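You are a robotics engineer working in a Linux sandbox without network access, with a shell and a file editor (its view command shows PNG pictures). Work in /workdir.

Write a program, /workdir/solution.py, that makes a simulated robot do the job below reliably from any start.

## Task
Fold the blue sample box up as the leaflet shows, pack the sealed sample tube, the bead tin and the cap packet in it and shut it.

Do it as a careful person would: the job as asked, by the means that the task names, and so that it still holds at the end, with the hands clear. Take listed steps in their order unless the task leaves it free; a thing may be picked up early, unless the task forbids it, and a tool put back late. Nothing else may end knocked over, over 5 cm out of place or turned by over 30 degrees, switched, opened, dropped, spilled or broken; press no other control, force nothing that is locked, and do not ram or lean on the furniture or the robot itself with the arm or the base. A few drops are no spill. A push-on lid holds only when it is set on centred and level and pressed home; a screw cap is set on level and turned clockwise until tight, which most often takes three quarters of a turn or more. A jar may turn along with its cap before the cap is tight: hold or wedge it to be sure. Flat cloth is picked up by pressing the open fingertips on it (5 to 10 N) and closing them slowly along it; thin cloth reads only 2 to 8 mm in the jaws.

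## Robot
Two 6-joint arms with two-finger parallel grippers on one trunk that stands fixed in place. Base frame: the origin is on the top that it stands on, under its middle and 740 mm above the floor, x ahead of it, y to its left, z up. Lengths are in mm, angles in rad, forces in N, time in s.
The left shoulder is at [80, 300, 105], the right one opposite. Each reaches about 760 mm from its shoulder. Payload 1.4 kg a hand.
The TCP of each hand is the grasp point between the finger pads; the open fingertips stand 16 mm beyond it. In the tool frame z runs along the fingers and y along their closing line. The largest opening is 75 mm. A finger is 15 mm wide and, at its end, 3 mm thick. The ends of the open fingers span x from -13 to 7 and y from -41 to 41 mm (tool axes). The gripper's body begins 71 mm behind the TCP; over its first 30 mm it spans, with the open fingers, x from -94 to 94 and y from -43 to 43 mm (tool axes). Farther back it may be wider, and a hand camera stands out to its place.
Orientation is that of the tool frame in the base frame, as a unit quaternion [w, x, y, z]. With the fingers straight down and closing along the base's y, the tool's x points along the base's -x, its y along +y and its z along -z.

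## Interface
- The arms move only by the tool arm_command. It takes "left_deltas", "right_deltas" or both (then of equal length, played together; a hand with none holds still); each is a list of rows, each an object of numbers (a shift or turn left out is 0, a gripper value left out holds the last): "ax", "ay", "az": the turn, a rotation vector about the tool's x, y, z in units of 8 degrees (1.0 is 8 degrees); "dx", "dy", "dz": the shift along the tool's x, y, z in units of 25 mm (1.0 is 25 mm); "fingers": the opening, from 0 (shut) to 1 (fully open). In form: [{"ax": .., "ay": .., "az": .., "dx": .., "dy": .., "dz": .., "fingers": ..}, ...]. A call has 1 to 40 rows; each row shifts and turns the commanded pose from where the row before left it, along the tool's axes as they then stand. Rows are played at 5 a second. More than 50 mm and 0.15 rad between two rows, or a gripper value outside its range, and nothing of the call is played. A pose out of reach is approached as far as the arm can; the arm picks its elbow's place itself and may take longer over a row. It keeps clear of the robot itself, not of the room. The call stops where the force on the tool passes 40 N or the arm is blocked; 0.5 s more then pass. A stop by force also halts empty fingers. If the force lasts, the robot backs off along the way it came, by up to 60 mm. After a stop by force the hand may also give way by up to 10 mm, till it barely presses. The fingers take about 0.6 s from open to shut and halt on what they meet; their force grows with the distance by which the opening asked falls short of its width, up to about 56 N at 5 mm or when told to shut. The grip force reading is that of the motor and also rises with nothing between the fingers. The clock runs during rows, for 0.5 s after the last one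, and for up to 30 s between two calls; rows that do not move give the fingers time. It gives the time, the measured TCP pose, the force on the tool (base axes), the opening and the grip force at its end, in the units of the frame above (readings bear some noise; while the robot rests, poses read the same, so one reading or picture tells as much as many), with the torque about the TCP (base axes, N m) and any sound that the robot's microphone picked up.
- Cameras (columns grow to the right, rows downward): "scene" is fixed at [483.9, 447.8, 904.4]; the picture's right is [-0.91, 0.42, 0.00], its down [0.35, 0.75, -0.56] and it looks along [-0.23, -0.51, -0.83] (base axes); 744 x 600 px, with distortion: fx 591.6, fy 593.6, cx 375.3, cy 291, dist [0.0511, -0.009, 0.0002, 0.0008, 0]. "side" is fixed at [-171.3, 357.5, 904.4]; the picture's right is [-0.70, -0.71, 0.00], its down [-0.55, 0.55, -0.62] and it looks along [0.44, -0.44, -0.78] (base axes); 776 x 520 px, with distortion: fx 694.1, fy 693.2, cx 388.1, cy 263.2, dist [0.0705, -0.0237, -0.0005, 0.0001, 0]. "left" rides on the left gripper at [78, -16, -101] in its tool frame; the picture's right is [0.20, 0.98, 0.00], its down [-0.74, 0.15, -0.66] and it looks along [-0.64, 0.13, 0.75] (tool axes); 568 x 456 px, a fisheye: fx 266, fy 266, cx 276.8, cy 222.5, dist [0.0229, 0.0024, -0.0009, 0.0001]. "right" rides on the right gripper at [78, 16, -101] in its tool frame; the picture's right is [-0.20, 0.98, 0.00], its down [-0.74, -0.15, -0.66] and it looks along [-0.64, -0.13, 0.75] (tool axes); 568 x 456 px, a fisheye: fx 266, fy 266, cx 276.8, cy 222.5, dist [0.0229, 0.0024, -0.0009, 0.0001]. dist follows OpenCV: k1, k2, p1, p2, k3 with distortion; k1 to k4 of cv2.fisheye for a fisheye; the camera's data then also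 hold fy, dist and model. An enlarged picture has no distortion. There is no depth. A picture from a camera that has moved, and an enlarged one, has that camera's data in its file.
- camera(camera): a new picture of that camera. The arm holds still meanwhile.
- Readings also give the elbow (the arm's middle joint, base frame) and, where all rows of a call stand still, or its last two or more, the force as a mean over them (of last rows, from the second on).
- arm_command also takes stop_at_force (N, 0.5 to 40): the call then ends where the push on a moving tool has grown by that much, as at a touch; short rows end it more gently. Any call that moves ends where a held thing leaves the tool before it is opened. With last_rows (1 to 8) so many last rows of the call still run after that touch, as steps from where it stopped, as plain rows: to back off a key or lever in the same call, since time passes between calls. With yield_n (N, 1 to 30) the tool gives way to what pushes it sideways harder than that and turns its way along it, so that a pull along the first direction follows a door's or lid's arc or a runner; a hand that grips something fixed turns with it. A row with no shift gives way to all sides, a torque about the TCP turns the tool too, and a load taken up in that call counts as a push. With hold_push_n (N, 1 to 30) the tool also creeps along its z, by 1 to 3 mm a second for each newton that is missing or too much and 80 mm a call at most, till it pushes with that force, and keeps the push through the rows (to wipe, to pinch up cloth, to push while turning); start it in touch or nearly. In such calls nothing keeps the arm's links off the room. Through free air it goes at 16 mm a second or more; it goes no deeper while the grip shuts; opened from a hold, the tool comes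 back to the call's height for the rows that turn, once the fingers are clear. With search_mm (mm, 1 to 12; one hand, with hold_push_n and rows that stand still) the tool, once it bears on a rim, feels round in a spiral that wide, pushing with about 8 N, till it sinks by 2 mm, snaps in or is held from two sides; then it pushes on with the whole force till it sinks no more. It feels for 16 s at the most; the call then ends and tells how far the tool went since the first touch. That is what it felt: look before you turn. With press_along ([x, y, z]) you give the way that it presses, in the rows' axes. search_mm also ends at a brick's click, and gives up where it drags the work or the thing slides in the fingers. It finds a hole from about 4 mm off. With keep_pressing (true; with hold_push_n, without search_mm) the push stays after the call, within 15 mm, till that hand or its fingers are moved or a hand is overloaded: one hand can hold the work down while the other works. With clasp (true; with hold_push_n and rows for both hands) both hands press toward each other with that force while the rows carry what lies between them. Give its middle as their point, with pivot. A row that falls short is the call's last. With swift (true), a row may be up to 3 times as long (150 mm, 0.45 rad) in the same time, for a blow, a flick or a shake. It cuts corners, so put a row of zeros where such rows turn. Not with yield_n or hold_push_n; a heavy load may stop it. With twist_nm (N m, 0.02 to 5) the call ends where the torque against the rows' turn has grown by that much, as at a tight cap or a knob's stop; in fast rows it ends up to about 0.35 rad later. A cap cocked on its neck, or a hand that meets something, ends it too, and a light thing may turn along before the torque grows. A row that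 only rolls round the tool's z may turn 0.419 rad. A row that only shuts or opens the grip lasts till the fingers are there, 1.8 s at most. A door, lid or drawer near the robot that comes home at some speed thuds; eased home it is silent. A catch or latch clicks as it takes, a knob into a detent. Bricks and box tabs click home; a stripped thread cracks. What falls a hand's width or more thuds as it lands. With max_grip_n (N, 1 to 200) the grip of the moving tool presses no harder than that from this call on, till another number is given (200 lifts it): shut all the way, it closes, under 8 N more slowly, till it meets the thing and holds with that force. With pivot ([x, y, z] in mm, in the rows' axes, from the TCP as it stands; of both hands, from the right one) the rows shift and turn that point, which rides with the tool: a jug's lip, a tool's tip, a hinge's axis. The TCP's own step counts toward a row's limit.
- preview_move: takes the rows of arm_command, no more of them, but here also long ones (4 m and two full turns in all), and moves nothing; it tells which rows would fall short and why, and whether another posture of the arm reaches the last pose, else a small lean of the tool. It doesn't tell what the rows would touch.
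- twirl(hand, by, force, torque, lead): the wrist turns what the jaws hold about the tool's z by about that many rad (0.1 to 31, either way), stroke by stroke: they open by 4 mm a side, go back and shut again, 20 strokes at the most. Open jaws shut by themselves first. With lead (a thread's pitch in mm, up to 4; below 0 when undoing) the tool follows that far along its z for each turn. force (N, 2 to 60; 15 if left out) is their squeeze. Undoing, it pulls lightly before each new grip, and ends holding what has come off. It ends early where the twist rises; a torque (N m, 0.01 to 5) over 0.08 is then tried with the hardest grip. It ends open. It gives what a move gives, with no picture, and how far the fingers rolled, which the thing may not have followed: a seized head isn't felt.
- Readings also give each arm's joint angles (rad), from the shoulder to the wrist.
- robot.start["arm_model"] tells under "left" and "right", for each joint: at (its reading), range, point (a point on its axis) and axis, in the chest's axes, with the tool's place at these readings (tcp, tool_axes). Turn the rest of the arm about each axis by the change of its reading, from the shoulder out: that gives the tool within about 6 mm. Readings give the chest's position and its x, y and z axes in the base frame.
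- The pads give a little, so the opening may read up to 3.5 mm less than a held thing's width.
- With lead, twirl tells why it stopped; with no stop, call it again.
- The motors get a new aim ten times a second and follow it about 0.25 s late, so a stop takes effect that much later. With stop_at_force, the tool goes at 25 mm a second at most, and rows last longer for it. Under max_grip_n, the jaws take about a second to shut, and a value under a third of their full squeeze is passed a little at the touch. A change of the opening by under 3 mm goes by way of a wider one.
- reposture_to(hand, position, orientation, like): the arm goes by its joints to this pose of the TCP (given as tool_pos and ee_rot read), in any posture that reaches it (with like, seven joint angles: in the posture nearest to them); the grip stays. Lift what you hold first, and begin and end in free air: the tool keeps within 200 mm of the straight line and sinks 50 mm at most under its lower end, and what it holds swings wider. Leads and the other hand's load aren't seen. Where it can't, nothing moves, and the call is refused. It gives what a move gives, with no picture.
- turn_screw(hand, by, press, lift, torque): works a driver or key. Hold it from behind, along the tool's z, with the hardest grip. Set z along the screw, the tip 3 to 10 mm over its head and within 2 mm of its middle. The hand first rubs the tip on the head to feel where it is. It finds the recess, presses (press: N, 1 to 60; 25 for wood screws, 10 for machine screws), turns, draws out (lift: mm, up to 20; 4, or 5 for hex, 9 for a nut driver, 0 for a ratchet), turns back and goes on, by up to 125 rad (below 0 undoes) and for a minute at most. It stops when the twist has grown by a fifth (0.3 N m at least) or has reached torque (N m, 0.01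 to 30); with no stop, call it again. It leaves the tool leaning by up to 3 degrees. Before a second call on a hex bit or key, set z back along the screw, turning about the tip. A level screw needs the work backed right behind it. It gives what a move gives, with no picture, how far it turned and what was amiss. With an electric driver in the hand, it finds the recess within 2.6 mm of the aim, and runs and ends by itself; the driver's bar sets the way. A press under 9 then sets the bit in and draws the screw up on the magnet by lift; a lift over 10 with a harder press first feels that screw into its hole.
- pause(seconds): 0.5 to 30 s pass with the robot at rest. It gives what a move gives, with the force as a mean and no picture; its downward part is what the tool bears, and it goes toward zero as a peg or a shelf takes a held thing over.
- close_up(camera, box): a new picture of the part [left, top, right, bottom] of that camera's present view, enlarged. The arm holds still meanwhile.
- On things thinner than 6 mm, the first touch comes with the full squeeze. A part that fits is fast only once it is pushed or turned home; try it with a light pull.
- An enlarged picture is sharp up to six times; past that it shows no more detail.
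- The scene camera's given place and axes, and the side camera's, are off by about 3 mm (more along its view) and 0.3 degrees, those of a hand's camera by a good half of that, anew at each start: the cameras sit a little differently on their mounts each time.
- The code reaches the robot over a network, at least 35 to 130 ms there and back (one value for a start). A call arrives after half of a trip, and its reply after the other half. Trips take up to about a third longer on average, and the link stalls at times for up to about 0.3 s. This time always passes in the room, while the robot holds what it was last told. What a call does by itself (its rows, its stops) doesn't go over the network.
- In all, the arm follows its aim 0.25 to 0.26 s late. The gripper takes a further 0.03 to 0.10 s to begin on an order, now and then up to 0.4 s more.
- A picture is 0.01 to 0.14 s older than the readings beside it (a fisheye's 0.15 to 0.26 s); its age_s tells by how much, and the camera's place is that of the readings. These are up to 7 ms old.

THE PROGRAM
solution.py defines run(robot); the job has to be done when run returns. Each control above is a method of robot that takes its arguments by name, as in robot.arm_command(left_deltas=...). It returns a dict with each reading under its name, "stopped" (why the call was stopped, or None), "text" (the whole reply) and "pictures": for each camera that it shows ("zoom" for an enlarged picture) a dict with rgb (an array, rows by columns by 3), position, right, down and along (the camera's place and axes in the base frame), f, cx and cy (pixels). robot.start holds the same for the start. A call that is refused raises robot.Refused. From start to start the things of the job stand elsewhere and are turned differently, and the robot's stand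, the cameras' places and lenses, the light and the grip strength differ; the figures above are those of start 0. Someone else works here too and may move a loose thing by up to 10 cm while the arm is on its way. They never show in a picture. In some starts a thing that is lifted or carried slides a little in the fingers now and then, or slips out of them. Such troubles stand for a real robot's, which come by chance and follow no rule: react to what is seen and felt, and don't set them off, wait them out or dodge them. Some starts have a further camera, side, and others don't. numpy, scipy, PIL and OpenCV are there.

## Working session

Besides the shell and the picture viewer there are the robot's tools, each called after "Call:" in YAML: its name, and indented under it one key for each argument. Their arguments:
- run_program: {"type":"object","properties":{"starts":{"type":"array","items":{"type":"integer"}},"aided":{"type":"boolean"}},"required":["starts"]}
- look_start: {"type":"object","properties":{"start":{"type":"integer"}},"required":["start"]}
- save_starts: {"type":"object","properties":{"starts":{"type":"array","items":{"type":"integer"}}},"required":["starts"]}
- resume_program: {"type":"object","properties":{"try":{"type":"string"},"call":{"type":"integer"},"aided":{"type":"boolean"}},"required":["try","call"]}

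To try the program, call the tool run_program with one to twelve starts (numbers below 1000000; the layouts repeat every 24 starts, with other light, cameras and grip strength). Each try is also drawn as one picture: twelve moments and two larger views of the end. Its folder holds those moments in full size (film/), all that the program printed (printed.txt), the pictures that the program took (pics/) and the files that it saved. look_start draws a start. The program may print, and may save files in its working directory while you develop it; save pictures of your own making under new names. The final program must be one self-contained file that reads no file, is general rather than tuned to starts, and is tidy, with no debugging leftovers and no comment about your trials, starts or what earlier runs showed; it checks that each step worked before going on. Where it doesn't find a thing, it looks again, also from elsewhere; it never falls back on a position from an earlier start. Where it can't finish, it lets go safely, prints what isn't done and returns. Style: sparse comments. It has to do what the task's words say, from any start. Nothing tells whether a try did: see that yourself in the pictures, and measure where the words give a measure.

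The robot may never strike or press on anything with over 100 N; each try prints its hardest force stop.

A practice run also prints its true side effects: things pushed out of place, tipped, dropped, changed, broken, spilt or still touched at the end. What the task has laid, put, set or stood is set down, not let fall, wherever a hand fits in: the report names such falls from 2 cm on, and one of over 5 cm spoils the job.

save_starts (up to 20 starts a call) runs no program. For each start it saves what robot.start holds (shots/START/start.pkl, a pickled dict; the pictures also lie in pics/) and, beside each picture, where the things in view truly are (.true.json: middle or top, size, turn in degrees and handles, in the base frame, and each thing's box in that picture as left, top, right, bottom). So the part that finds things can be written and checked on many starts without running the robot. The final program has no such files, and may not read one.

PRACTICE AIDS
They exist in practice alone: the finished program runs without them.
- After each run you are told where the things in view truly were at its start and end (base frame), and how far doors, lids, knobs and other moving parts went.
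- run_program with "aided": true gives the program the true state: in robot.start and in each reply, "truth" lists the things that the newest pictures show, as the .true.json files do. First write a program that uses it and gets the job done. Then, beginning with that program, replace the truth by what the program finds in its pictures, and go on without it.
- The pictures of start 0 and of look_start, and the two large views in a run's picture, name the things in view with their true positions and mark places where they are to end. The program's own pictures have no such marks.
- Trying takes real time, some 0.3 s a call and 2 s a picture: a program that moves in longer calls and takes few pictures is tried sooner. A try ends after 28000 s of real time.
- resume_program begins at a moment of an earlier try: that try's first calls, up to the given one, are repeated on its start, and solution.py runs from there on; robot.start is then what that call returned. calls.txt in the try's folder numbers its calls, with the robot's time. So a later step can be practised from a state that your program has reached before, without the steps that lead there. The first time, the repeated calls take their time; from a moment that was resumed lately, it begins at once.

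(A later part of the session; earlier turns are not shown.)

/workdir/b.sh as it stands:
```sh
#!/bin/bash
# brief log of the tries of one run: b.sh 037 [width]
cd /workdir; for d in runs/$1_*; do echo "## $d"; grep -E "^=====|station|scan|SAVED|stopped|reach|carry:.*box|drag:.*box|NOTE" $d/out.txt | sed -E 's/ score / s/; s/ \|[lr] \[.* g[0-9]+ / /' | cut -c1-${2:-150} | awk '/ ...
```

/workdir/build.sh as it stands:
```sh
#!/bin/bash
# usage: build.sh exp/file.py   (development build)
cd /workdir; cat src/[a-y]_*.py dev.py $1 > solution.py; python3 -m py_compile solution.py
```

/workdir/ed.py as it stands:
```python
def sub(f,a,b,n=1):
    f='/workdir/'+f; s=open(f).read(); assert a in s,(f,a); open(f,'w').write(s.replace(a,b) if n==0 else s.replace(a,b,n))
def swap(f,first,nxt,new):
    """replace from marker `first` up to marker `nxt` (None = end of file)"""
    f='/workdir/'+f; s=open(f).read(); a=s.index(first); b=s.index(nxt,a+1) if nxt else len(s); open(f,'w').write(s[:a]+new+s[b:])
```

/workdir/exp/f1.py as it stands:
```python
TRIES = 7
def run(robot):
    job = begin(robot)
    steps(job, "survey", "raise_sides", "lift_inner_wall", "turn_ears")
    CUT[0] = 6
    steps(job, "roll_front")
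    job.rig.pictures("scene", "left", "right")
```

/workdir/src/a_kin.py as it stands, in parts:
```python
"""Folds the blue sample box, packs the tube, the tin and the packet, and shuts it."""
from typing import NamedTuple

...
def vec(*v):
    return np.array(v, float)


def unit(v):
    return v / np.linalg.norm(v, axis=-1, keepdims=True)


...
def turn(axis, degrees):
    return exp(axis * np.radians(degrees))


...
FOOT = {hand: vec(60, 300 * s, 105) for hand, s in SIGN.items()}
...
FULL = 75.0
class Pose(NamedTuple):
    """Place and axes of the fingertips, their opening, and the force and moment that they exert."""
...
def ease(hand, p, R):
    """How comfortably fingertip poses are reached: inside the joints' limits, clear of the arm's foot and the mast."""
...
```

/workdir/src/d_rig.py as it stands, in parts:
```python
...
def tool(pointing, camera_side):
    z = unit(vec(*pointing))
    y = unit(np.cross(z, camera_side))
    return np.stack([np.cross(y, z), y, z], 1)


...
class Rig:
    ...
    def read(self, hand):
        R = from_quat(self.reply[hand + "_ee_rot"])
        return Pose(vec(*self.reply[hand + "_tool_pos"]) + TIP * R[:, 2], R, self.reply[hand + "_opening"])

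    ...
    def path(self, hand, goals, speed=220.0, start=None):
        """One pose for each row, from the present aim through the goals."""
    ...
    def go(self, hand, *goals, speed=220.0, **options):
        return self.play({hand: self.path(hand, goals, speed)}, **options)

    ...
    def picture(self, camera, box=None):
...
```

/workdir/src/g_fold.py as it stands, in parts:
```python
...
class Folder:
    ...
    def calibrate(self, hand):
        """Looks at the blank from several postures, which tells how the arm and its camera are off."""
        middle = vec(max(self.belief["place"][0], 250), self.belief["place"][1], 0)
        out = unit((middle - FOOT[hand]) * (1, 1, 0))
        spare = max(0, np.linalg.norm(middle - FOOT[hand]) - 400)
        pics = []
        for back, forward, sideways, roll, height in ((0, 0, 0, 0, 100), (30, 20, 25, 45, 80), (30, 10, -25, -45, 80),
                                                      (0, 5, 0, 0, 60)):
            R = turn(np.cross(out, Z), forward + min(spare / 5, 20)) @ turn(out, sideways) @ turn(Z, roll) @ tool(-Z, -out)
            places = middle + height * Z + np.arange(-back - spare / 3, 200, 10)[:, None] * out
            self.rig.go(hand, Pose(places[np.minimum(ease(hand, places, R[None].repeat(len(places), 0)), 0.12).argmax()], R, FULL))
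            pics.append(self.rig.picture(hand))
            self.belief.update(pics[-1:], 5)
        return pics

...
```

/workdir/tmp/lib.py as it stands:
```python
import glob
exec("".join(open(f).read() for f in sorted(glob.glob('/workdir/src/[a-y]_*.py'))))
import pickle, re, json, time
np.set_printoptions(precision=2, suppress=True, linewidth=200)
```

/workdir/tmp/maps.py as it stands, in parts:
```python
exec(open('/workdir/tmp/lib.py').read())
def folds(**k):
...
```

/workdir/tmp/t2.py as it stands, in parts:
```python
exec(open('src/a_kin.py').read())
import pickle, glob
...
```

```bash
cd /workdir; cat > tmp/cal.py <<'E'
exec(open('/workdir/tmp/lib.py').read())
L={0:(228,-192),1:(244,209),2:(295,-228),3:(65,150),4:(73,145),5:(236,-178),6:(203,-123),7:(245,-133),8:(228,-235),9:(269,-196),13:(197,-170),16:(168,-97),18:(168,-75),20:(228,-243),23:(210,-111),15:(297,-230)}
for s,pl in L.items():
    near,far=("left","right") if pl[1]>0 else ("right","left")
    line=""
    for hand in (far,near):
        middle = vec(max(pl[0], 250), pl[1], 0)
        out = unit((middle - FOOT[hand]) * (1, 1, 0))
        spare = max(0, np.linalg.norm(middle - FOOT[hand]) - 400)
        for back, forward, sideways, roll, height in ((0, 0, 0, 0, 100), (30, 20, 25, 45, 80), (30, 10, -25, -45, 80),(0, 5, 0, 0, 60)):
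            R = turn(np.cross(out, Z), forward + min(spare / 5, 20)) @ turn(out, sideways) @ turn(Z, roll) @ tool(-Z, -out)
            sh=np.arange(-60,130,10)
            places = middle + height * Z + (sh-back - spare / 3)[:, None] * out
            e=ease(hand, places, R[None].repeat(len(places), 0))
            k=(np.minimum(e,0.08)-np.abs(sh)/2000).argmax()
            line+=" %4d(%.2f>%.2f)"%(sh[k],e[6],e[k])
        line+=" |"
    print(s,line)
E
python3 tmp/cal.py; cat runs/038_start9/printed.txt | tail -8; cat runs/038_start9/out.txt | cut -c1-250
```

```text
0     0(0.15>0.15)   40(-0.11>0.03)    0(0.27>0.27)    0(0.15>0.15) |    0(0.26>0.26)    0(0.28>0.28)    0(0.34>0.34)    0(0.27>0.27) |
1     0(0.14>0.14)    0(0.27>0.27)    0(0.01>0.01)    0(0.14>0.14) |    0(0.25>0.25)    0(0.25>0.25)    0(0.31>0.31)    0(0.24>0.24) |
2   -10(0.03>0.16)    0(0.07>0.07)    0(0.31>0.31)    0(0.20>0.20) |    0(0.25>0.25)    0(0.39>0.39)    0(0.39>0.39)    0(0.40>0.40) |
3     0(0.18>0.18)    0(0.32>0.32)   30(-0.03>0.06)    0(0.18>0.18) |    0(0.25>0.25)    0(0.31>0.31)    0(0.38>0.38)    0(0.38>0.38) |
4     0(0.18>0.18)    0(0.33>0.33)   30(-0.02>0.06)    0(0.18>0.18) |    0(0.25>0.25)    0(0.30>0.30)    0(0.38>0.38)    0(0.40>0.40) |
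5     0(0.16>0.16)   50(-0.12>0.04)    0(0.29>0.29)    0(0.16>0.16) |    0(0.26>0.26)    0(0.31>0.31)    0(0.36>0.36)    0(0.31>0.31) |
6     0(0.20>0.20)   60(-0.09>0.08)    0(0.34>0.34)    0(0.20>0.20) |    0(0.25>0.25)    0(0.45>0.45)    0(0.25>0.25)    0(0.47>0.47) |
7     0(0.19>0.19)   60(-0.10>0.07)    0(0.33>0.33)    0(0.19>0.19) |    0(0.25>0.25)    0(0.42>0.42)    0(0.27>0.27)    0(0.44>0.44) |
8     0(0.12>0.12)   20(-0.05>0.00)    0(0.24>0.24)    0(0.12>0.12) |    0(0.25>0.25)    0(0.22>0.22)    0(0.27>0.27)    0(0.19>0.19) |
9     0(0.18>0.18)   30(-0.04>0.06)    0(0.30>0.30)    0(0.18>0.18) |    0(0.26>0.26)    0(0.34>0.34)    0(0.37>0.37)    0(0.34>0.34) |
13     0(0.16>0.16)   50(-0.12>0.04)    0(0.29>0.29)    0(0.16>0.16) |    0(0.26>0.26)    0(0.33>0.33)    0(0.36>0.36)    0(0.33>0.33) |
16     0(0.23>0.23)   50(-0.05>0.09)    0(0.36>0.36)    0(0.23>0.23) |    0(0.24>0.24)    0(0.53>0.53)    0(0.19>0.19)    0(0.48>0.48) |
18     0(0.16>0.16)   40(-0.03>0.10)    0(0.38>0.38)    0(0.25>0.25) |    0(0.22>0.22)    0(0.52>0.52)    0(0.14>0.14)    0(0.47>0.47) |
20   -10(0.05>0.12)   10(-0.04>-0.00)    0(0.23>0.23)    0(0.12>0.12) |    0(0.25>0.25)    0(0.21>0.21)    0(0.26>0.26)    0(0.18>0.18) |
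23     0(0.21>0.21)   60(-0.07>0.09)    0(0.35>0.35)    0(0.21>0.21) |    0(0.24>0.24)    0(0.49>0.49)    0(0.22>0.22)    0(0.49>0.49) |
15   -10(0.00>0.14)    0(0.08>0.08)    0(0.31>0.31)    0(0.20>0.20) |    0(0.25>0.25)    0(0.40>0.40)    0(0.39>0.39)    0(0.41>0.41) |
    return self.play({hand: self.path(hand, goals, speed)}, **options)
           ~~~~~~~~~^^^^^^^^^^^^^^^^^^^^^^^^^^^^^^^^^^^^^^^^^^^^^^^^^^
  File "solution.py", line 1227, in play
    try: ok = _play(rig, {h: p[first:first + k] or p[-1:] for h, p in paths.items()}, **o)
              ~~~~~^^^^^^^^^^^^^^^^^^^^^^^^^^^^^^^^^^^^^^^^^^^^^^^^^^^^^^^^^^^^^^^^^^^^^^^
  File "solution.py", line 663, in play
    raise Trouble("a pose was out of reach")
<run_path>.Trouble: a pose was out of reach
===== survey
   seen ['scene'] [477 431] [ 263.5 -176.4 -176.5]  0.1s
   seen ['side'] [505 476] [ 268.4 -181.9 -176.2]  0.1s
3.4 #1 calibrate:961 |l [ 13.9 -45.2 99.7] d[-1.2 -2.7 -0.3] r[0.4 0.1 0.3] F[-1 -2 -1] o74.9 g0 box 269 -196 -176 z2 t0  
   seen ['left'] [399 393] [ 269.9 -184.2 -176.2]  0.1s
6.0 #3 calibrate:961 |l [-26.2 73.3 82.3] d[0. 0. 0.] r[0. 0. 0.] F[ 1 -1 0] o74.9 g0  ['left hand out of reach, approached as far as the arm can: row 9 (row 9: the arm would meet the other arm; short by 15.0 mm and 0.105 rad)']
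```

```bash
cd /workdir; ls runs | tail -12; grep -h "reach" runs/03[5-7]*/out.txt | cut -c1-330; sed -n 1,14p runs/037_start9/out.txt | cut -c1-200
```

```text
032_start9
033_start1
034_start1
035_start1
036_start1
037_start1
037_start13
037_start5
037_start9
038_start1
038_start13
038_start9
366.1 #182 carry:1063 |l [-123.1 -0.6 23.4] d[0. 0. 0.] r[0. 0. 0.] F[ 1 1 -1] o2.1 g50 box 279 205 -2 z2 t0  ["left hand out of reach, approached as far as the arm can: row 10 (row 10: the arm would meet the robot's body; short by 6.0 mm and 0.017 rad)"]
right hand would fall short: row 19, 20, 21, 22, 23, 24, 25, 26, 27, 28, 29, 30, 31, 32, 33 (row 19: the arm would meet the robot's body; short by 7.0 mm and 0.0 rad; no clear posture reaches the last pose from here)
left hand would fall short: row 14, 15, 16, 17, 18, 19, 20, 21, 22, 23, 24, 25, 26, 27, 28, 29, 30, 31, 32 (row 14: the arm would meet the robot's body; short by 6.0 mm and 0.0 rad; no clear posture reaches the last pose from here)
right hand would fall short: row 22, 23, 24, 25, 26, 27, 28, 29, 30, 31, 32, 33, 34 (row 22: the arm would meet the robot's body; short by 8.0 mm and 0.0 rad; no clear posture reaches the last pose from here)
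left hand would fall short: row 24, 25, 26, 27, 28, 29, 30, 31 (row 24: joint 4 at its end (1 is at the shoulder); short by 12.0 mm and 0.0 rad; no clear posture reaches the last pose from here)
23.8 #14 calibrate:954 |l [-14.9 17.9 77.9] d[0. 0. 0.] r[0. 0. 0.] F[ 0 -1 1] o74.9 g0  ["left hand out of reach, approached as far as the arm can: row 8 (row 8: the arm would meet the robot's body; short by 1.0 mm and 0.087 rad)"]
23.1 #14 calibrate:954 |r [-20.1 -17. 79.9] d[0. 0. 0.] r[0. 0. 0.] F[-1 0 1] o74.9 g0  ["right hand out of reach, approached as far as the arm can: row 6 (row 6: the arm would meet the robot's body; short by 1.0 mm and 0.087 rad)"]
22.3 #14 calibrate:954 |r [-11.9 24.8 79.1] d[0. 0. 0.] r[0. 0. 0.] F[0 0 0] o75.0 g0  ["right hand out of reach, approached as far as the arm can: row 6 (row 6: the arm would meet the robot's body; short by 1.0 mm and 0.087 rad)"]
===== survey
   seen ['scene'] [477 431] [ 263.5 -176.4 -176.5]  0.1s
   seen ['side'] [505 476] [ 268.4 -181.9 -176.2]  0.1s
3.3 #1 calibrate:954 |l [ 13.4 -45.2 99.3] d[-1.7 -2.6 -0.7] r[-0.1 -0.2 0.2] F[-1 -2 -1] o74.9 g0 box 269 -196 -176 z2 t0  
   seen ['left'] [399 392] [ 270.2 -184.5 -176.1]  0.1s
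6.0 #3 calibrate:954 |l [ 27.8 -73.8 78.5] d[ 1. -0.3 -1.5] r[-0.3 -0.1 -0.3] F[-1 -1 0] o74.9 g0  
   seen ['left'] [405 364] [ 268.7 -184.5 -176.1]  0.1s
9.6 #5 calibrate:954 |l [ 25.1 -73. 79.6] d[-0.2 0.5 -0.4] r[0.1 0.1 0.3] F[ 1 -2 0] o74.9 g0  
   seen ['left'] [428 415] [ 268.9 -184.7 -176.1]  0.1s
12.1 #7 calibrate:954 |l [ 14.5 -45.3 60.4] d[-0.9 0.1 0.4] r[ 0.2 0.2 -0.3] F[ 0 -1 0] o74.9 g0  
   seen ['left'] [396 390] [ 269.  -184.7 -176.1]  0.1s
16.9 #9 park:925 |l [ -66. -511.2 149.8] d[-0.5 0.3 -0.2] r[-0. -0. 0.3] F[-1 -1 1] o74.9 g0  
18.6 #10 calibrate:954 |r [ 1.2 -0. 99.5] d[ 1.2 -0. -0.5] r[-0.1 -0.3 -0.1] F[-1 0 1] o74.9 g0  
   seen ['right'] [313 306] [ 267.  -186.3 -176.2]  0.1s
```

```bash
cd /workdir; cat > tmp/e1.py <<'E'
import sys; sys.path.insert(0,'/workdir')
from ed import *
swap('src/g_fold.py','        spare = max(0, np.linalg.norm(middle','            pics.append(self.rig.picture(hand))','''        distance = np.linalg.norm((middle - FOOT[hand])[:2])
        spare = max(0, distance - 400)
        pics = []
        for back, forward, sideways, roll, height in ((0, 0, 0, 0, 100), (30, 20, 25, 45, 80), (30, 10, -25, -45, 80),
                                                      (0, 5, 0, 0, 60)):
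            R = turn(np.cross(out, Z), forward + min(spare / 5, 20)) @ turn(out, sideways) @ turn(Z, roll) @ tool(-Z, -out)
            with suppress(Trouble):
                self.rig.go(hand, Pose(middle + height * Z - min(back + spare / 3, distance - 225) * out, R, FULL))
''')
sub('src/a_kin.py','from typing import','from contextlib import suppress\nfrom typing import')
E
python3 tmp/e1.py; ./build.sh exp/f1.py
```

```text
(no output)
```

Call:
run_program:
  starts: [9,1,13]
  aided: true

```text
start 9: the program crashed; ended at 34 s after 21 calls; force stops 0; side effects: sample box is still touched; picture: runs/039_start9/film.png
truly, at the start (base frame, mm): blue sample box middle [269.0, -196.0, 2.0], turned -176.0 degrees; sealed sample tube middle [282.0, 241.0, 21.0], turned -37.0 degrees; blue sample box inside top [269.0, -197.0, 3.0], turned -176.0 degrees; bead tin middle [191.0, 189.0, 18.0], turned -37.0 degrees; cap packet middle [258.0, 139.0, 18.0], turned -33.0 degrees; blue sample box left back ear middle [377.0, -279.0, 2.0], turned to 0.0 degrees (shut 90.0, open 0.0); blue sample box left lid wing middle [374.0, -368.0, 2.0], turned to 0.0 degrees (shut 90.0, open 0.0); blue sample box left side middle [372.0, -189.0, 2.0], turned to 0.0 degrees (shut 90.0, open 0.0); blue sample box back wall middle [275.0, -286.0, 2.0], turned to -0.0 degrees (shut 90.0, open 0.0); blue sample box lid middle [281.0, -372.0, 2.0], turned to 0.0 degrees (shut 90.0, open 0.0); sample board middle [251.0, 200.0, 7.0], turned -37.0 degrees; blue sample box lid flap middle [286.0, -452.0, 2.0], turned to 0.0 degrees (shut 90.0, open 0.0); blue sample box left front ear middle [365.0, -96.0, 2.0], turned to -0.0 degrees (shut 90.0, open 0.0);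 blue sample box right lid wing middle [188.0, -380.0, 2.0], turned to 0.0 degrees (shut 90.0, open 0.0); blue sample box right back ear middle [172.0, -292.0, 2.0], turned to 0.0 degrees (shut 90.0, open 0.0); blue sample box front wall middle [263.0, -105.0, 2.0], turned to -0.0 degrees (shut 90.0, open 0.0)
truly, at the end (base frame, mm): blue sample box middle [269.0, -196.0, 2.0], turned -176.0 degrees; sealed sample tube middle [282.0, 241.0, 21.0], turned -37.0 degrees; blue sample box inside top [269.0, -197.0, 3.0], turned -176.0 degrees; bead tin middle [191.0, 189.0, 18.0], turned -37.0 degrees; blue sample box right side middle [166.0, -202.0, 2.0], turned to 0.0 degrees (shut 90.0, open 0.0); blue sample box right back ear middle [172.0, -292.0, 2.0], turned to 0.0 degrees (shut 90.0, open 0.0); blue sample box right front ear middle [160.0, -110.0, 2.0], turned to 0.0 degrees (shut 90.0, open 0.0); blue sample box back wall middle [275.0, -286.0, 2.0], turned to 0.0 degrees (shut 90.0, open 0.0); blue sample box front wall middle [263.0, -105.0, 2.0], turned to 0.0 degrees (shut 90.0, open 0.0); blue sample box wall top middle [261.0, -80.0, 2.0], turned to -0.0 degrees (shut 90.0, open 0.0); blue sample box inner wall middle [259.0, -56.0, 2.0], turned to -0.0 degrees (shut 90.0, open 0.0); blue sample box right lid wing middle [188.0, -380.0, 2.0], turned to 0.0 degrees (shut 90.0, open 0.0); blue sample box left side middle [372.0, -189.0, 2.0], turned to 0.0 degrees (shut 90.0, open 0.0); blue sample box lid middle [280.0, -371.0, 2.0], turned to 0.0 degrees (shut 90.0, open 0.0); sample board middle [251.0, 200.0, 7.0], turned -37.0 degrees; blue sample box left back ear middle [377.0, -279.0, 2.0], turned to 0.0 degrees (shut 90.0, open 0.0)
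truly, parts that move: blue sample box left back ear turns from 90 (shut) to 0 (open) degrees: 0 at the start, 0 to 0 on the way, 0 at the end; blue sample box left lid wing turns from 90 (shut) to 0 (open) degrees: 0 at the start, 0 to 0 on the way, 0 at the end; blue sample box left side turns from 90 (shut) to 0 (open) degrees: 0 at the start, 0 to 0 on the way, 0 at the end; blue sample box back wall turns from 90 (shut) to 0 (open) degrees: -0 at the start, -0 to -0 on the way, 0 at the end; blue sample box lid turns from 90 (shut) to 0 (open) degrees: 0 at the start, 0 to 0 on the way, 0 at the end; blue sample box lid flap turns from 90 (shut) to 0 (open) degrees: 0 at the start, 0 to 0 on the way, 0 at the end; blue sample box left front ear turns from 90 (shut) to 0 (open) degrees: -0 at the start, -0 to -0 on the way, -0 at the end; blue sample box right lid wing turns from 90 (shut) to 0 (open) degrees: 0 at the start, 0 to 0 on the way, 0 at the end
Traceback (most recent call last):
  File "solution.py", line 1296, in run
    steps(job, "survey", "raise_sides", "lift_inner_wall", "turn_ears")
    ~~~~~^^^^^^^^^^^^^^^^^^^^^^^^^^^^^^^^^^^^^^^^^^^^^^^^^^^^^^^^^^^^^^
  File "solution.py", line 1272, in steps
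    say("=====", name); getattr(job, name)(); save(job, name)
                        ~~~~~~~~~~~~~~~~~~^^
  File "solution.py", line 1128, in raise_sides
    left.remove(self.raise_panel(plans, 76, 155))
                ~~~~~~~~~~~~~~~~^^^^^^^^^^^^^^^^
  File "solution.py", line 1100, in raise_panel
    top = self.stroke(hand, crease, rest, peak)
  File "solution.py", line 1110, in stroke
    self.move(hand, down, speed=60)
    ~~~~~~~~~^^^^^^^^^^^^^^^^^^^^^^
  File "solution.py", line 924, in move
    return self.rig.go(hand, *self.rig.on_box(*poses), **options)
           ~~~~~~~~~~~^^^^^^^^^^^^^^^^^^^^^^^^^^^^^^^^^^^^^^^^^^^
  File "solution.py", line 674, in go
    return self.play({hand: self.path(hand, goals, speed)}, **options)
           ~~~~~~~~~^^^^^^^^^^^^^^^^^^^^^^^^^^^^^^^^^^^^^^^^^^^^^^^^^^
  File "solution.py", line 1229, in play
    try: ok = _play(rig, {h: p[first:first + k] or p[-1:] for h, p in paths.items()}, **o)
              ~~~~~^^^^^^^^^^^^^^^^^^^^^^^^^^^^^^^^^^^^^^^^^^^^^^^^^^^^^^^^^^^^^^^^^^^^^^^
  File "solution.py", line 664, in play
    raise Trouble("a pose was out of reach")
<run_path>.Trouble: a pose was out of reach

start 1: the program crashed; ended at 290 s after 153 calls; force stops 2, the hardest at 40 N; side effects: sample box is still touched; picture: runs/039_start1/film.png
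truly, at the start (base frame, mm): blue sample box middle [244.0, 209.0, 2.0], turned 14.0 degrees; sealed sample tube middle [257.0, -151.0, 21.0], turned -170.0 degrees; blue sample box inside top [244.0, 210.0, 3.0], turned 14.0 degrees; bead tin middle [281.0, -49.0, 18.0], turned -170.0 degrees; cap packet middle [199.0, -65.0, 18.0], turned -166.0 degrees; blue sample box right back ear middle [322.0, 322.0, 2.0], turned to 0.0 degrees (shut 90.0, open 0.0); blue sample box right side middle [344.0, 234.0, 2.0], turned to 0.0 degrees (shut 90.0, open 0.0); blue sample box right lid wing middle [290.0, 405.0, 2.0], turned to 0.0 degrees (shut 90.0, open 0.0); blue sample box right front ear middle [367.0, 144.0, 2.0], turned to -0.0 degrees (shut 90.0, open 0.0); blue sample box back wall middle [222.0, 297.0, 2.0], turned to -0.0 degrees (shut 90.0, open 0.0); blue sample box lid middle [201.0, 380.0, 2.0], turned to 0.0 degrees (shut 90.0, open 0.0); blue sample box front wall middle [267.0, 121.0, 2.0], turned to -0.0 degrees (shut 90.0, open 0.0); blue sample box wall top middle [273.0, 97.0, 2.0], turned to -0.0 degrees (shut 90.0, open 0.0); box leaflet middle [577.0, 93.0, 133.0], turned -88.0 degrees; sample board middle [248.0, -101.0, 7.0], turned -170.0 degrees; blue sample box inner wall middle [279.0, 73.0, 2.0], turned to 0.0 degrees (shut 90.0, open 0.0)
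truly, at the end (base frame, mm): blue sample box middle [305.0, 203.0, 1.0], turned 1.0 degrees; sealed sample tube middle [257.0, -151.0, 21.0], turned -170.0 degrees; blue sample box inside top [305.0, 205.0, 3.0], turned 1.0 degrees; bead tin middle [281.0, -49.0, 18.0], turned -170.0 degrees; cap packet middle [199.0, -65.0, 18.0], turned -166.0 degrees; blue sample box inner wall middle [307.0, 119.0, 8.0], turned to 17.9 degrees (shut 90.0, open 0.0); blue sample box back wall middle [304.0, 294.0, 2.0], turned to 0.2 degrees (shut 90.0, open 0.0); blue sample box front wall middle [307.0, 112.0, 3.0], turned to 3.4 degrees (shut 90.0, open 0.0); blue sample box left front ear middle [243.0, 145.0, 29.0], turned to 109.6 degrees (shut 90.0, open 0.0); blue sample box wall top middle [307.0, 94.0, 5.0], turned to 155.7 degrees (shut 90.0, open 0.0); blue sample box left back ear middle [240.0, 271.0, 29.0], turned to 81.4 degrees (shut 90.0, open 0.0); blue sample box right back ear middle [379.0, 274.0, 33.0], turned to 80.4 degrees (shut 90.0, open 0.0); blue sample box right front ear middle [379.0, 136.0, 35.0], turned to 85.1 degrees (shut 90.0, open 0.0); blue sample box left side middle [218.0, 202.0, 22.0], turned to 73.3 degrees (shut 90.0, open 0.0); blue sample box right side middle [400.0, 205.0, 19.0], turned to 54.3 degrees (shut 90.0, open 0.0); blue sample box lid middle [302.0, 379.0, 2.0], turned to -0.2 degrees (shut 90.0, open 0.0)
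truly, parts that move: blue sample box right back ear turns from 90 (shut) to 0 (open) degrees: 0 at the start, -2.4 to 141.8 on the way, 80.4 at the end; blue sample box right side turns from 90 (shut) to 0 (open) degrees: 0 at the start, 0 to 135.6 on the way, 54.3 at the end; blue sample box right lid wing turns from 90 (shut) to 0 (open) degrees: 0 at the start, 0 to 0.3 on the way, 0.3 at the end; blue sample box right front ear turns from 90 (shut) to 0 (open) degrees: -0 at the start, -2.5 to 133.8 on the way, 85.1 at the end; blue sample box back wall turns from 90 (shut) to 0 (open) degrees: -0 at the start, -0.2 to 0.2 on the way, 0.2 at the end; blue sample box lid turns from 90 (shut) to 0 (open) degrees: 0 at the start, -0.2 to 0.7 on the way, -0.2 at the end; blue sample box front wall turns from 90 (shut) to 0 (open) degrees: -0 at the start, -0.4 to 21.5 on the way, 3.4 at the end; blue sample box wall top turns from 90 (shut) to 0 (open) degrees: -0 at the start, -0 to 157 on the way, 155.7 at the end
Traceback (most recent call last):
  File "solution.py", line 1298, in run
    steps(job, "roll_front")
    ~~~~~^^^^^^^^^^^^^^^^^^^
  File "solution.py", line 1272, in steps
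    say("=====", name); getattr(job, name)(); save(job, name)
                        ~~~~~~~~~~~~~~~~~~^^
  File "solution.py", line 1187, in roll_front
    self.move(self.far, [pinch[-1].opened(36)] * 2 + [pinch[-1].opened(36).shifted(50 * Z)])
    ~~~~~~~~~^^^^^^^^^^^^^^^^^^^^^^^^^^^^^^^^^^^^^^^^^^^^^^^^^^^^^^^^^^^^^^^^^^^^^^^^^^^^^^^
  File "solution.py", line 924, in move
    return self.rig.go(hand, *self.rig.on_box(*poses), **options)
           ~~~~~~~~~~~^^^^^^^^^^^^^^^^^^^^^^^^^^^^^^^^^^^^^^^^^^^
  File "solution.py", line 674, in go
    return self.play({hand: self.path(hand, goals, speed)}, **options)
           ~~~~~~~~~^^^^^^^^^^^^^^^^^^^^^^^^^^^^^^^^^^^^^^^^^^^^^^^^^^
  File "solution.py", line 1229, in play
    try: ok = _play(rig, {h: p[first:first + k] or p[-1:] for h, p in paths.items()}, **o)
              ~~~~~^^^^^^^^^^^^^^^^^^^^^^^^^^^^^^^^^^^^^^^^^^^^^^^^^^^^^^^^^^^^^^^^^^^^^^^
  File "solution.py", line 664, in play
    raise Trouble("a pose was out of reach")
<run_path>.Trouble: a pose was out of reach

start 13: the program crashed; ended at 124 s after 68 calls; force stops 0; side effects: none; picture: runs/039_start13/film.png
truly, at the start (base frame, mm): blue sample box middle [197.0, -170.0, 2.0], turned 104.0 degrees; sealed sample tube middle [194.0, 58.0, 21.0], turned -166.0 degrees; blue sample box inside top [195.0, -171.0, 3.0], turned 104.0 degrees; bead tin middle [213.0, 160.0, 18.0], turned -166.0 degrees; cap packet middle [131.0, 140.0, 18.0], turned -162.0 degrees; blue sample box left front ear middle [312.0, -248.0, 2.0], turned to -0.0 degrees (shut 90.0, open 0.0); blue sample box inner wall middle [333.0, -137.0, 2.0], turned to 0.0 degrees (shut 90.0, open 0.0); blue sample box left side middle [222.0, -270.0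, 2.0], turned to 0.0 degrees (shut 90.0, open 0.0); blue sample box wall top middle [309.0, -142.0, 2.0], turned to -0.0 degrees (shut 90.0, open 0.0); blue sample box front wall middle [285.0, -148.0, 2.0], turned to -0.0 degrees (shut 90.0, open 0.0); blue sample box left back ear middle [134.0, -292.0, 2.0], turned to 0.0 degrees (shut 90.0, open 0.0); blue sample box right front ear middle [262.0, -48.0, 2.0], turned to -0.0 degrees (shut 90.0, open 0.0); sample board middle [182.0, 106.0, 7.0], turned -166.0 degrees; blue sample box back wall middle [109.0, -192.0, 2.0], turned to -0.0 degrees (shut 90.0, open 0.0); blue sample box right side middle [172.0, -70.0, 2.0], turned to 0.0 degrees (shut 90.0, open 0.0); green wiping cloth middle [242.0, -618.0, 19.0], its own corners [[267.0, -687.0, 1.0], [330.0, -607.0, 19.0], [292.0, -580.0, 19.0], [179.0, -700.0, 1.0]], 28% lying open
truly, at the end (base frame, mm): blue sample box middle [195.0, -178.0, 2.0], turned 102.0 degrees; sealed sample tube middle [194.0, 58.0, 21.0], turned -166.0 degrees; blue sample box inside top [193.0, -178.0, 3.0], turned 102.0 degrees; bead tin middle [213.0, 160.0, 18.0], turned -166.0 degrees; cap packet middle [131.0, 140.0, 18.0], turned -162.0 degrees; blue sample box right side middle [173.0, -80.0, 12.0], turned to 29.3 degrees (shut 90.0, open 0.0); blue sample box right back ear middle [85.0, -100.0, 12.0], turned to 0.3 degrees (shut 90.0, open 0.0); blue sample box right front ear middle [264.0, -60.0, 12.0], turned to -0.0 degrees (shut 90.0, open 0.0); blue sample box front wall middle [283.0, -158.0, 2.0], turned to 0.4 degrees (shut 90.0, open 0.0); blue sample box back wall middle [106.0, -197.0, 2.0], turned to 0.0 degrees (shut 90.0, open 0.0); blue sample box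 wall top middle [308.0, -153.0, 2.0], turned to -0.0 degrees (shut 90.0, open 0.0); blue sample box inner wall middle [332.0, -147.0, 2.0], turned to -0.0 degrees (shut 90.0, open 0.0); blue sample box right lid wing middle [0.0, -126.0, 2.0], turned to 0.1 degrees (shut 90.0, open 0.0); blue sample box left side middle [217.0, -279.0, 2.0], turned to 0.3 degrees (shut 90.0, open 0.0); blue sample box lid middle [23.0, -216.0, 2.0], turned to -0.1 degrees (shut 90.0, open 0.0); sample board middle [182.0, 106.0, 7.0], turned -166.0 degrees
truly, parts that move: blue sample box left front ear turns from 90 (shut) to 0 (open) degrees: -0 at the start, -0 to -0 on the way, -0 at the end; blue sample box inner wall turns from 90 (shut) to 0 (open) degrees: 0 at the start, 0 to 0 on the way, -0 at the end; blue sample box left side turns from 90 (shut) to 0 (open) degrees: 0 at the start, 0 to 0.3 on the way, 0.3 at the end; blue sample box wall top turns from 90 (shut) to 0 (open) degrees: -0 at the start, -0 to -0 on the way, -0 at the end; blue sample box front wall turns from 90 (shut) to 0 (open) degrees: -0 at the start, -0 to 0.4 on the way, 0.4 at the end; blue sample box left back ear turns from 90 (shut) to 0 (open) degrees: 0 at the start, 0 to 0.1 on the way, 0.1 at the end; blue sample box right front ear turns from 90 (shut) to 0 (open) degrees: -0 at the start, -0 to -0 on the way, -0 at the end; blue sample box back wall turns from 90 (shut) to 0 (open) degrees: -0 at the start, -0 to 0.2 on the way, 0 at the end
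Traceback (most recent call last):
  File "solution.py", line 1296, in run
    steps(job, "survey", "raise_sides", "lift_inner_wall", "turn_ears")
    ~~~~~^^^^^^^^^^^^^^^^^^^^^^^^^^^^^^^^^^^^^^^^^^^^^^^^^^^^^^^^^^^^^^
  File "solution.py", line 1272, in steps
    say("=====", name); getattr(job, name)(); save(job, name)
                        ~~~~~~~~~~~~~~~~~~^^
  File "solution.py", line 1128, in raise_sides
    left.remove(self.raise_panel(plans, 76, 155))
                ~~~~~~~~~~~~~~~~^^^^^^^^^^^^^^^^
  File "solution.py", line 1103, in raise_panel
    raise Trouble(f"the panel {name} does not stay up")
<run_path>.Trouble: the panel side+ does not stay up
```

```bash
cd /workdir; ./b.sh 039; tail -3 runs/039_start9/out.txt | cut -c1-330; grep -A100 "station" runs/039_start13/out.txt | grep -v "^   seen" | cut -c1-170 | head -60
```

```text
## runs/039_start1
SAVED survey call 17 box 244 209 14 z2 t0 
station ('side+', 0, -1) 0.0s [241.8 209.1  14.2] margin 0.37 crowd 13
side+:10(10.5)s108 
55.6 #30 stroke:1121 box 238 210 13 z2 t0 side+=36  ['stopped in row 2 (left hand): the force on the tool passed its limit at 40 N (the readings are f
side+:28(35.8)s67 
61.2 #35 stroke:1114 box 228 211 12 z2 t0  ['stopped in row 5 (left hand): the force on the tool passed its limit at 40 N (the readings are from after
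side+:35(35.7)s98 side+:49(48.5)s76 side+:77(78.0)s50 
102.0 #56 carry:1066 box 222 212 12 z2 t0 side+=90  
106.8 #57 carry:1070 box 291 196 1 z2 t0 side+=78  
station ('side-', 0, 1) 26.2s [287.5 196.4   0.5] margin 0.19 crowd 4
side-:16(14.9)s92 side-:28(25.8)s75 side-:44(44.1)s62 side-:86(78.2)s4 
SAVED raise_sides call 87 box 307 198 2 z2 t0 side-=78 side+=77 
station ('inner', 0, 1) 0.0s [303.2 198.7   1.6] margin 0.36 crowd 6
rim:8(1.0)s68 
SAVED lift_inner_wall call 95 box 307 206 2 z2 t0 rim=13 side-=78 side+=76 
station 27 0.0s [302.6 206.7   1.6] margin 0.16 crowd 7
hind+:89(80.6)s8 hind-:89(81.5)s8 
station 36 0.0s [301.4 207.    1.8] margin 0.22 crowd 7
fore+:81(76.3)s15 fore-:85(82.8)s10 
SAVED turn_ears call 131 box 307 207 2 z2 t0 fore-=83 rim=12 hind+=81 hind-=82 fore+=76 side-=77 
station (1, 12) 0.0s [303.3 206.1   1.4] margin 0.20 crowd 8
289.8 #153 roll_front:1187 box 305 203 1 z1 t0 inner=18 front=3 fore-=110 fore+=85 side-=73 side+=54  ['right hand out of reach, approached as far as 

<run_path>.Trouble: a pose was out of reach
## runs/039_start13
SAVED survey call 17 box 197 -170 104 z2 t0 
station ('side+', 0, -1) 0.0s [ 200.9 -172.3  103.7] margin 0.13 crowd 0
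side+:30(29.1)s54 side+:30(29.3)s107 side+:30(29.5)s103 side+:30(29.3)s110 side+:30(29.4)s110 side+:30(29.4)s109 side+:30(29.3)s110 
<run_path>.Trouble: the panel side+ does not stay up
## runs/039_start9
SAVED survey call 17 box 269 -196 -176 z2 t0 
station ('side+', 0, -1) 0.0s [ 266.8 -187.1 -176.2] margin 0.13 crowd 3
34.3 #21 stroke:1110  ["right hand out of reach, approached as far as the arm can: row 4 (row 4: the arm would meet the robot's body; short by 3.0 mm 

<run_path>.Trouble: a pose was out of reach
17:25:31
   seen ['right'] [283 275] [ 266.3 -187.4 -176.2]  0.1s
32.9 #20 stroke:1109 |r [91.7 0.8 13.6] d[-0.6 0.8 1.3] r[-0.1 -0.3 -0.1] F[0 0 0] o74.9 g0  
34.3 #21 stroke:1110 |r [96.2 2.8 0.9] d[0. 0. 0.] r[0. 0. 0.] F[-4 0 21] o74.9 g0  ["right hand out of reach, approached as far as the arm can: row 4 (row 4: the arm would meet the robot's body; short by 3.0 mm and 0.017 rad)"]
station ('side+', 0, -1) 0.0s [ 200.9 -172.3  103.7] margin 0.13 crowd 0
29.8 #18 raise_panel:1094 |r [93.1 -0.1 55.8] d[ 0.8 -0.1 0.8] r[-0.2 -0. -0. ] F[0 0 0] o74.9 g0  
30.8 #20 stroke:1109 |r [92.5 0.5 13.5] d[0.2 0.5 1.2] r[-0.1 -0.2 -0.2] F[0 0 1] o74.9 g0  
32.2 #21 stroke:1110 |r [92.9 0.7 -0.4] d[ 0.6 0.7 -1.8] r[ 0.4 -0.2 -0.1] F[-3 -4 27] o74.9 g0  
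37.5 #22 stroke:1114 |r [80.8 2.8 15.5] d[ 1.2 2.8 -3.4] r[ 0.7 -0.3 -0.1] F[ 2 0 24] o57.2 g8 box 196 -168 104 z2 t0 side+=57  
42.0 #23 wait  
44.6 #24 stroke:1121 |r [92.3 0.1 55.7] d[0. 0.1 0.7] r[-0. -0.1 0.4] F[-1 1 0] o74.9 g0 box 196 -169 104 z2 t0 side+=29  
   scan ('side+',) -6..44 -> 30 score 54 true 29.1
46.4 #27 stroke:1109 |r [86.3 0.5 14.4] d[-1.2 0.5 2.1] r[-0.1 -0.3 0.2] F[0 0 0] o74.9 g0  
47.9 #28 stroke:1110 |r [89.6 -1.4 -0.8] d[ 2.2 -1.4 -2.2] r[-0.2 -0.6 0.2] F[-3 -4 23] o74.5 g0  
51.4 #29 stroke:1114 |r [80.8 -0. 3.9] d[ 1.1 -0. -4.3] r[ 0.1 -0.2 0.1] F[ 2 -1 25] o60.1 g10 box 196 -168 104 z2 t0 side+=50  
56.0 #30 wait  
58.0 #31 stroke:1121 |r [86.8 0.7 53.8] d[-0.7 0.7 -1.2] r[ 0. -0.1 0.2] F[-2 1 0] o74.9 g0 side+=29  
   scan ('side+',) 24..86 -> 30 score 107 true 29.3
59.8 #34 stroke:1109 |r [86.8 0.7 12.1] d[-0.6 0.7 -0.2] r[-0.2 -0.1 0.2] F[0 0 1] o74.9 g0  
61.2 #35 stroke:1110 |r [89.2 -0.7 -1.7] d[ 1.7 -0.8 -3.1] r[ 0.4 -0.5 0.4] F[-3 -1 20] o74.9 g0  
64.7 #36 stroke:1114 |r [79.8 1. 2.3] d[ 0.1 1. -5.9] r[0.5 0.1 0.3] F[ 1 -1 28] o60.5 g10 box 195 -167 104 z2 t0 side+=51  
69.3 #37 wait  
71.5 #38 stroke:1121 |r [88. 0.4 53.8] d[ 0.5 0.4 -1.2] r[ 0.2 -0.1 0.3] F[-1 0 0] o74.5 g0 box 196 -175 103 z2 t0 side+=30  
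   scan ('side+',) 24..86 -> 30 score 103 true 29.5
73.4 #41 stroke:1109 |r [88.3 0.6 11.3] d[ 1. 0.6 -1. ] r[-0. 0. 0.3] F[-1 0 1] o74.5 g0  
74.8 #42 stroke:1110 |r [88.6 1.1 -1.3] d[ 1.2 1.1 -2.7] r[ 0.4 -0.4 0.2] F[-3 -3 26] o74.2 g0  
77.9 #43 stroke:1114 |r [80.9 0.9 5.4] d[ 1.3 0.9 -2.7] r[ 0.5 -0.4 0.2] F[ 2 -1 23] o58.3 g5 box 196 -174 103 z2 t0 side+=51  
82.5 #44 wait box 196 -175 103 z2 t0  
84.5 #45 stroke:1121 |r [88. 1.4 54.8] d[ 0.6 1.4 -0.2] r[ 0.2 -0. 0.3] F[0 1 0] o74.9 g0 box 196 -176 103 z2 t0 side+=29  
   scan ('side+',) 24..86 -> 30 score 110 true 29.3
86.3 #48 stroke:1109 |r [89.3 1.4 12.9] d[1.8 1.4 0.6] r[ 0.1 -0.4 0.1] F[-1 0 0] o74.9 g0  
87.8 #49 stroke:1110 |r [90.3 -1.5 -1.3] d[ 2.9 -1.5 -2.7] r[-0.4 -0.6 0. ] F[ 2 0 22] o74.9 g0  
91.3 #50 stroke:1114 |r [82.6 -0.1 3.8] d[ 2.9 -0.1 -4.4] r[ 0.1 -0.3 0.3] F[ 1 0 23] o53.6 g9 box 196 -177 103 z2 t0 side+=48  
95.9 #51 wait  
97.9 #52 stroke:1121 |r [87.8 1.1 54.6] d[ 0.3 1.1 -0.4] r[ 0.1 -0.2 0.2] F[-1 0 0] o74.9 g0 box 196 -179 103 z2 t0 side+=29  
   scan ('side+',) 24..86 -> 30 score 110 true 29.4
99.6 #55 stroke:1109 |r [88.1 -0.3 12.9] d[ 0.7 -0.3 0.6] r[ 0. -0.3 0.1] F[0 0 2] o74.9 g0  
101.0 #56 stroke:1110 |r [89.9 -1.5 -1. ] d[ 2.5 -1.5 -2.4] r[-0.2 -0.4 0.2] F[-4 -1 23] o74.5 g0  
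104.0 #57 stroke:1114 |r [80.8 -0.1 3.7] d[ 1.2 -0.1 -4.4] r[ 0.1 -0.2 0.1] F[ 0 -1 27] o59.4 g8 box 196 -177 103 z2 t0 side+=50  
108.6 #58 wait  
110.6 #59 stroke:1121 |r [87.9 1. 54.5] d[ 0.5 1. -0.5] r[-0. -0.1 0.3] F[-1 0 0] o74.9 g0 box 195 -178 103 z2 t0 side+=29  
   scan ('side+',) 24..86 -> 30 score 109 true 29.4
112.4 #62 stroke:1109 |r [87.8 0.1 12.9] d[0.3 0.1 0.6] r[ 0. -0.2 0.2] F[ 0 -1 1] o74.9 g0  
113.8 #63 stroke:1110 |r [90.1 -2.6 -1.8] d[ 2.7 -2.6 -3.2] r[-0.5 -0.6 0.1] F[ 2 -2 24] o74.5 g0  
117.4 #64 stroke:1114 |r [82.1 -1.3 3.3] d[ 2.4 -1.3 -4.8] r[-0.1 -0.4 0.3] F[ 1 -1 25] o54.7 g9 box 195 -177 103 z2 t0 side+=52  
122.0 #65 wait  
123.9 #66 stroke:1121 |r [86.9 0.3 53.2] d[-0.6 0.3 -1.8] r[-0.1 -0.1 0.3] F[ 0 0 -1] o74.5 g0 box 195 -178 102 z2 t0 side+=29  
   scan ('side+',) 24..86 -> 30 score 110 true 29.3
```

```bash
cd /workdir; grep -A100 "===== roll_front" runs/039_start1/out.txt | cut -c1-260
```

```text
===== roll_front
station (1, 12) 0.0s [303.3 206.1   1.4] margin 0.20 crowd 8
255.7 #132 roll_front:1178 |r [ -26.8 -115.2 67. ] d[-0.7 -0.4 -3. ] r[-0.2 -0.1 0.1] F[ 0 -1 0] o28.3 g0  
257.5 #133 roll_front:1178 |r [ -23.5 -136.9 66.3] d[-0.6 -0.7 -3.7] r[-0.3 -0.1 0. ] F[0 2 0] o20.0 g0  
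259.3 #134 roll_front:1178 |r [ -19.6 -154.6 67. ] d[-1.4 -1. -3. ] r[-0.4 -0.1 0.4] F[ 2 1 -1] o10.9 g0  
261.7 #135 roll_front:1178 |r [ -11.9 -169.4 66.8] d[-1.3 -0.7 -3.2] r[-0.3 -0.3 0. ] F[1 0 0] o1.8 g0  
262.7 #136 roll_front:1178 |r [ -10.6 -172.7 43. ] d[-1.6 -1.6 -2. ] r[-0.4 0. 0.3] F[0 0 2] o0.0 g39  
264.1 #137 hold_down:1131 |l [-0.8 62. 51.4] d[-0.8 0.4 -0.2] r[ 0.3 -0.1 -0.3] F[1 1 0] o36.1 g0  
   seen ['left'] [254 160] [301.8 208.4   1.5]  !rim 8(12) !inner 7(1) !fore+ 80(76) !hind+ 88(81) !hind- 88(82) 0.2s
265.5 #139 hold_down:1133 |l [-0.4 30.5 15.4] d[-0.4 0.5 -1.1] r[-0. -0.1 -0.3] F[0 1 0] o36.1 g0  
266.9 #140 hold_down:1134 |l [-6.9 33.1 -0.2] d[-6.9 3.1 -6.7] r[ 0.9 1.2 -0.3] F[ 0 2 24] o35.9 g0 box 307 207 2 z1 t0  
   seen ['right'] [295 211] [304.6 207.2   1.5]  !rim 8(12) !inner 7(1) !fore+ 80(76) !hind+ 88(81) !hind- 87(82) 0.0s
268.5 #142 roll_front:1182 |r [ -10.9 -166.8 2.5] d[-1.9 -1.7 -0.5] r[-0. -0.2 0.3] F[ 1 -2 3] o0.0 g38  
270.4 #143 roll_front:1183 |r [ -11.8 -152. 17.4] d[-2.8 -7.2 -5.9] r[-1.8 0. 0.2] F[ 2 -3 0] o0.0 g39 inner=4 rim=18 front=3  
272.2 #144 roll_front:1183 |r [ -12.1 -142. 33.8] d[ -3.1 -13.5 -7.9] r[-2.9 0. 0.3] F[-1 -7 1] o0.0 g39 inner=11 rim=32 front=5  
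274.0 #145 roll_front:1183 |r [ -12.4 -122.9 49.8] d[ -3.4 -10.9 -6.6] r[-2.3 0.2 0.4] F[-1 -4 0] o0.0 g38 inner=13 rim=51 front=11  
275.9 #146 roll_front:1183 |r [ -12.8 -103.2 58.3] d[ -3.8 -10.9 -6.8] r[-2.3 0.4 0.4] F[-1 -4 0] o0.0 g39 rim=66 front=22  
277.7 #147 roll_front:1183 |r [-12.5 -83.1 38.7] d[-3.5 -8.1 -7.3] r[-2. 0.4 0.5] F[0 0 4] o0.0 g38 rim=117 front=6 fore+=81  
281.3 #148 wait inner=11 rim=119  
283.1 #149 roll_front:1185 |r [-11.9 -74. 29.3] d[ -2.9 -15.4 -8. ] r[-3.4 0.5 0.7] F[-1 -5 2] o35.9 g2 inner=8 front=5 rim=124 side+=77  
284.9 #150 roll_front:1185 |r [-11.9 -71. 16.7] d[ -2.9 -12.9 -7.3] r[-2.7 0.3 0.5] F[1 0 4] o29.1 g0 front=-0 rim=153 fore-=98 fore+=98  
286.7 #151 roll_front:1186 |r [-11.4 -68.2 13.8] d[4.9 7.9 0.3] r[ 2.6 -1.2 0.1] F[-2 -5 4] o12.2 g1 inner=12 rim=157 fore-=104 fore+=104  
288.2 #152 roll_front:1186 |r [ -5.4 -58.3 6.7] d[ 9.7 16.5 -1.7] r[ 3.9 -2.4 0.5] F[-1 -2 0] o0.0 g38 inner=21 front=8 rim=156 fore-=114 fore+=110 side-=75 side+=67  
289.8 #153 roll_front:1187 |r [-21.2 -79.9 36.2] d[0. 0. 0.] r[0. 0. 0.] F[1 1 1] o35.9 g0 box 305 203 1 z1 t0 inner=18 front=3 fore-=110 fore+=85 side-=73 side+=54  ['right hand out of reach, approached as far as the arm can: row 4 (row 4: joint 4 at its end 
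```

```bash
cd /workdir; grep -A100 "===== roll_front" runs/037_start9/out.txt | grep -v seen | cut -c1-200 | tail -22; ls runs/039_start1/film | head -20
```

```text
===== roll_front
station (-1, 12) 0.0s [ 299.7 -138.2 -179.5] margin 0.45 crowd 2
273.6 #139 roll_front:1168 |l [ -30.9 -132.4 68.8] d[-0.3 -0.6 -1.2] r[-0.2 0.2 0.1] F[ 0 0 -1] o0.0 g36  
275.4 #140 roll_front:1168 |l [ 0.2 -162.6 68.7] d[-0.2 -0.5 -1.3] r[ 0. -0.1 -0. ] F[-1 0 0] o0.0 g37  
276.7 #141 roll_front:1168 |l [ 8.4 -170.7 46.1] d[-0.6 -0.5 1.1] r[-0.2 0.1 0.1] F[ 0 -1 0] o0.0 g36  
278.1 #142 hold_down:1122 |r [-1.3 62.8 52.3] d[-1.3 1.3 0.7] r[0.4 0.1 0.2] F[-1 -1 1] o36.5 g0  
279.6 #144 hold_down:1124 |r [-0.9 28.5 18. ] d[-0.9 -1.5 1.4] r[-0.2 0. 0.2] F[0 0 0] o36.5 g0  
281.2 #145 hold_down:1125 |r [ 6. 34.8 0.9] d[ 6. 4.8 -5.7] r[ 1.1 -1.7 0. ] F[ 0 1 22] o36.2 g0 box 302 -146 -180 z1 t0  
282.8 #147 roll_front:1172 |l [ 8.8 -164.3 3.9] d[-0.2 -0.1 0.9] r[ 0.1 -0. -0.2] F[0 0 1] o0.0 g36  
289.7 #148 roll_front:1173 |l [ 11.4 -84.6 67.5] d[ 2.4 -2.9 -0.2] r[-0.3 -0.4 -0.2] F[ 1 -3 2] o29.8 g0 box 303 -146 -180 z1 t0 inner=13 rim=50 front=62  
291.6 #149 roll_front:1174 |l [ 10.9 -61.7 63.1] d[1.9 3.6 4.4] r[ 1.4 -0. -0.2] F[ 1 -2 3] o40.8 g0 rim=48 front=88 fore+=98 fore-=99  
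293.9 #150 roll_front:1174 |l [ 11.2 -51.3 49.1] d[2.2 6.3 9.2] r[ 2.6 -0.6 -0.3] F[-1 -1 8] o38.9 g0 rim=55 inner=24 front=93 fore+=112 fore-=112 side+=81 side-=81  
295.3 #151 roll_front:1174 |l [ 13.8 -53.2 39.4] d[ 4.8 3.4 19.5] r[ 2.8 -1.5 -0.3] F[-4 -6 26] o32.4 g14 rim=42 inner=50 fore+=110 fore-=110  
297.7 #152 roll_front:1175 |l [ 12.5 -63. 31.5] d[ 3.5 2.5 11.1] r[ 1.6 -1. -0.4] F[ 0 -2 14] o11.5 g11 box 302 -146 -180 z1 t0 inner=123 front=90 fore+=90 fore-=90 side+=87 side-=87  
299.1 #153 roll_front:1175 |l [ 12.5 -64.5 30.5] d[ 3.5 1.2 10.5] r[ 1.2 -1. -0.4] F[-3 1 17] o8.4 g51 rim=54  
300.8 #154 roll_front:1176 |l [ 10.3 -65.3 70.2] d[1.3 0.3 0.2] r[ 0.4 -0.2 -0.1] F[ 2 -2 -1] o36.2 g0 box 302 -146 -179 z1 t0 inner=68 rim=23 front=51 fore+=84 fore-=85 side+=79 side-=78  
302.6 #155 let_go:1128 |r [ 0.6 62.6 50.9] d[ 0.6 1. -0.7] r[ 0.1 -0.2 -0. ] F[-1 0 0] o36.5 g0 box 303 -146 -180 z2 t0  
SAVED roll_front call 155 box 303 -146 -180 z2 t0 inner=67 rim=23 front=51 hind-=83 fore+=84 hind+=80 fore-=85 side+=79 side-=78 
00_0s.png
01_17s.png
02_39s.png
03_56s.png
04_75s.png
05_97s.png
06_117s.png
07_149s.png
08_178s.png
09_215s.png
10_253s.png
11_290s.png
```

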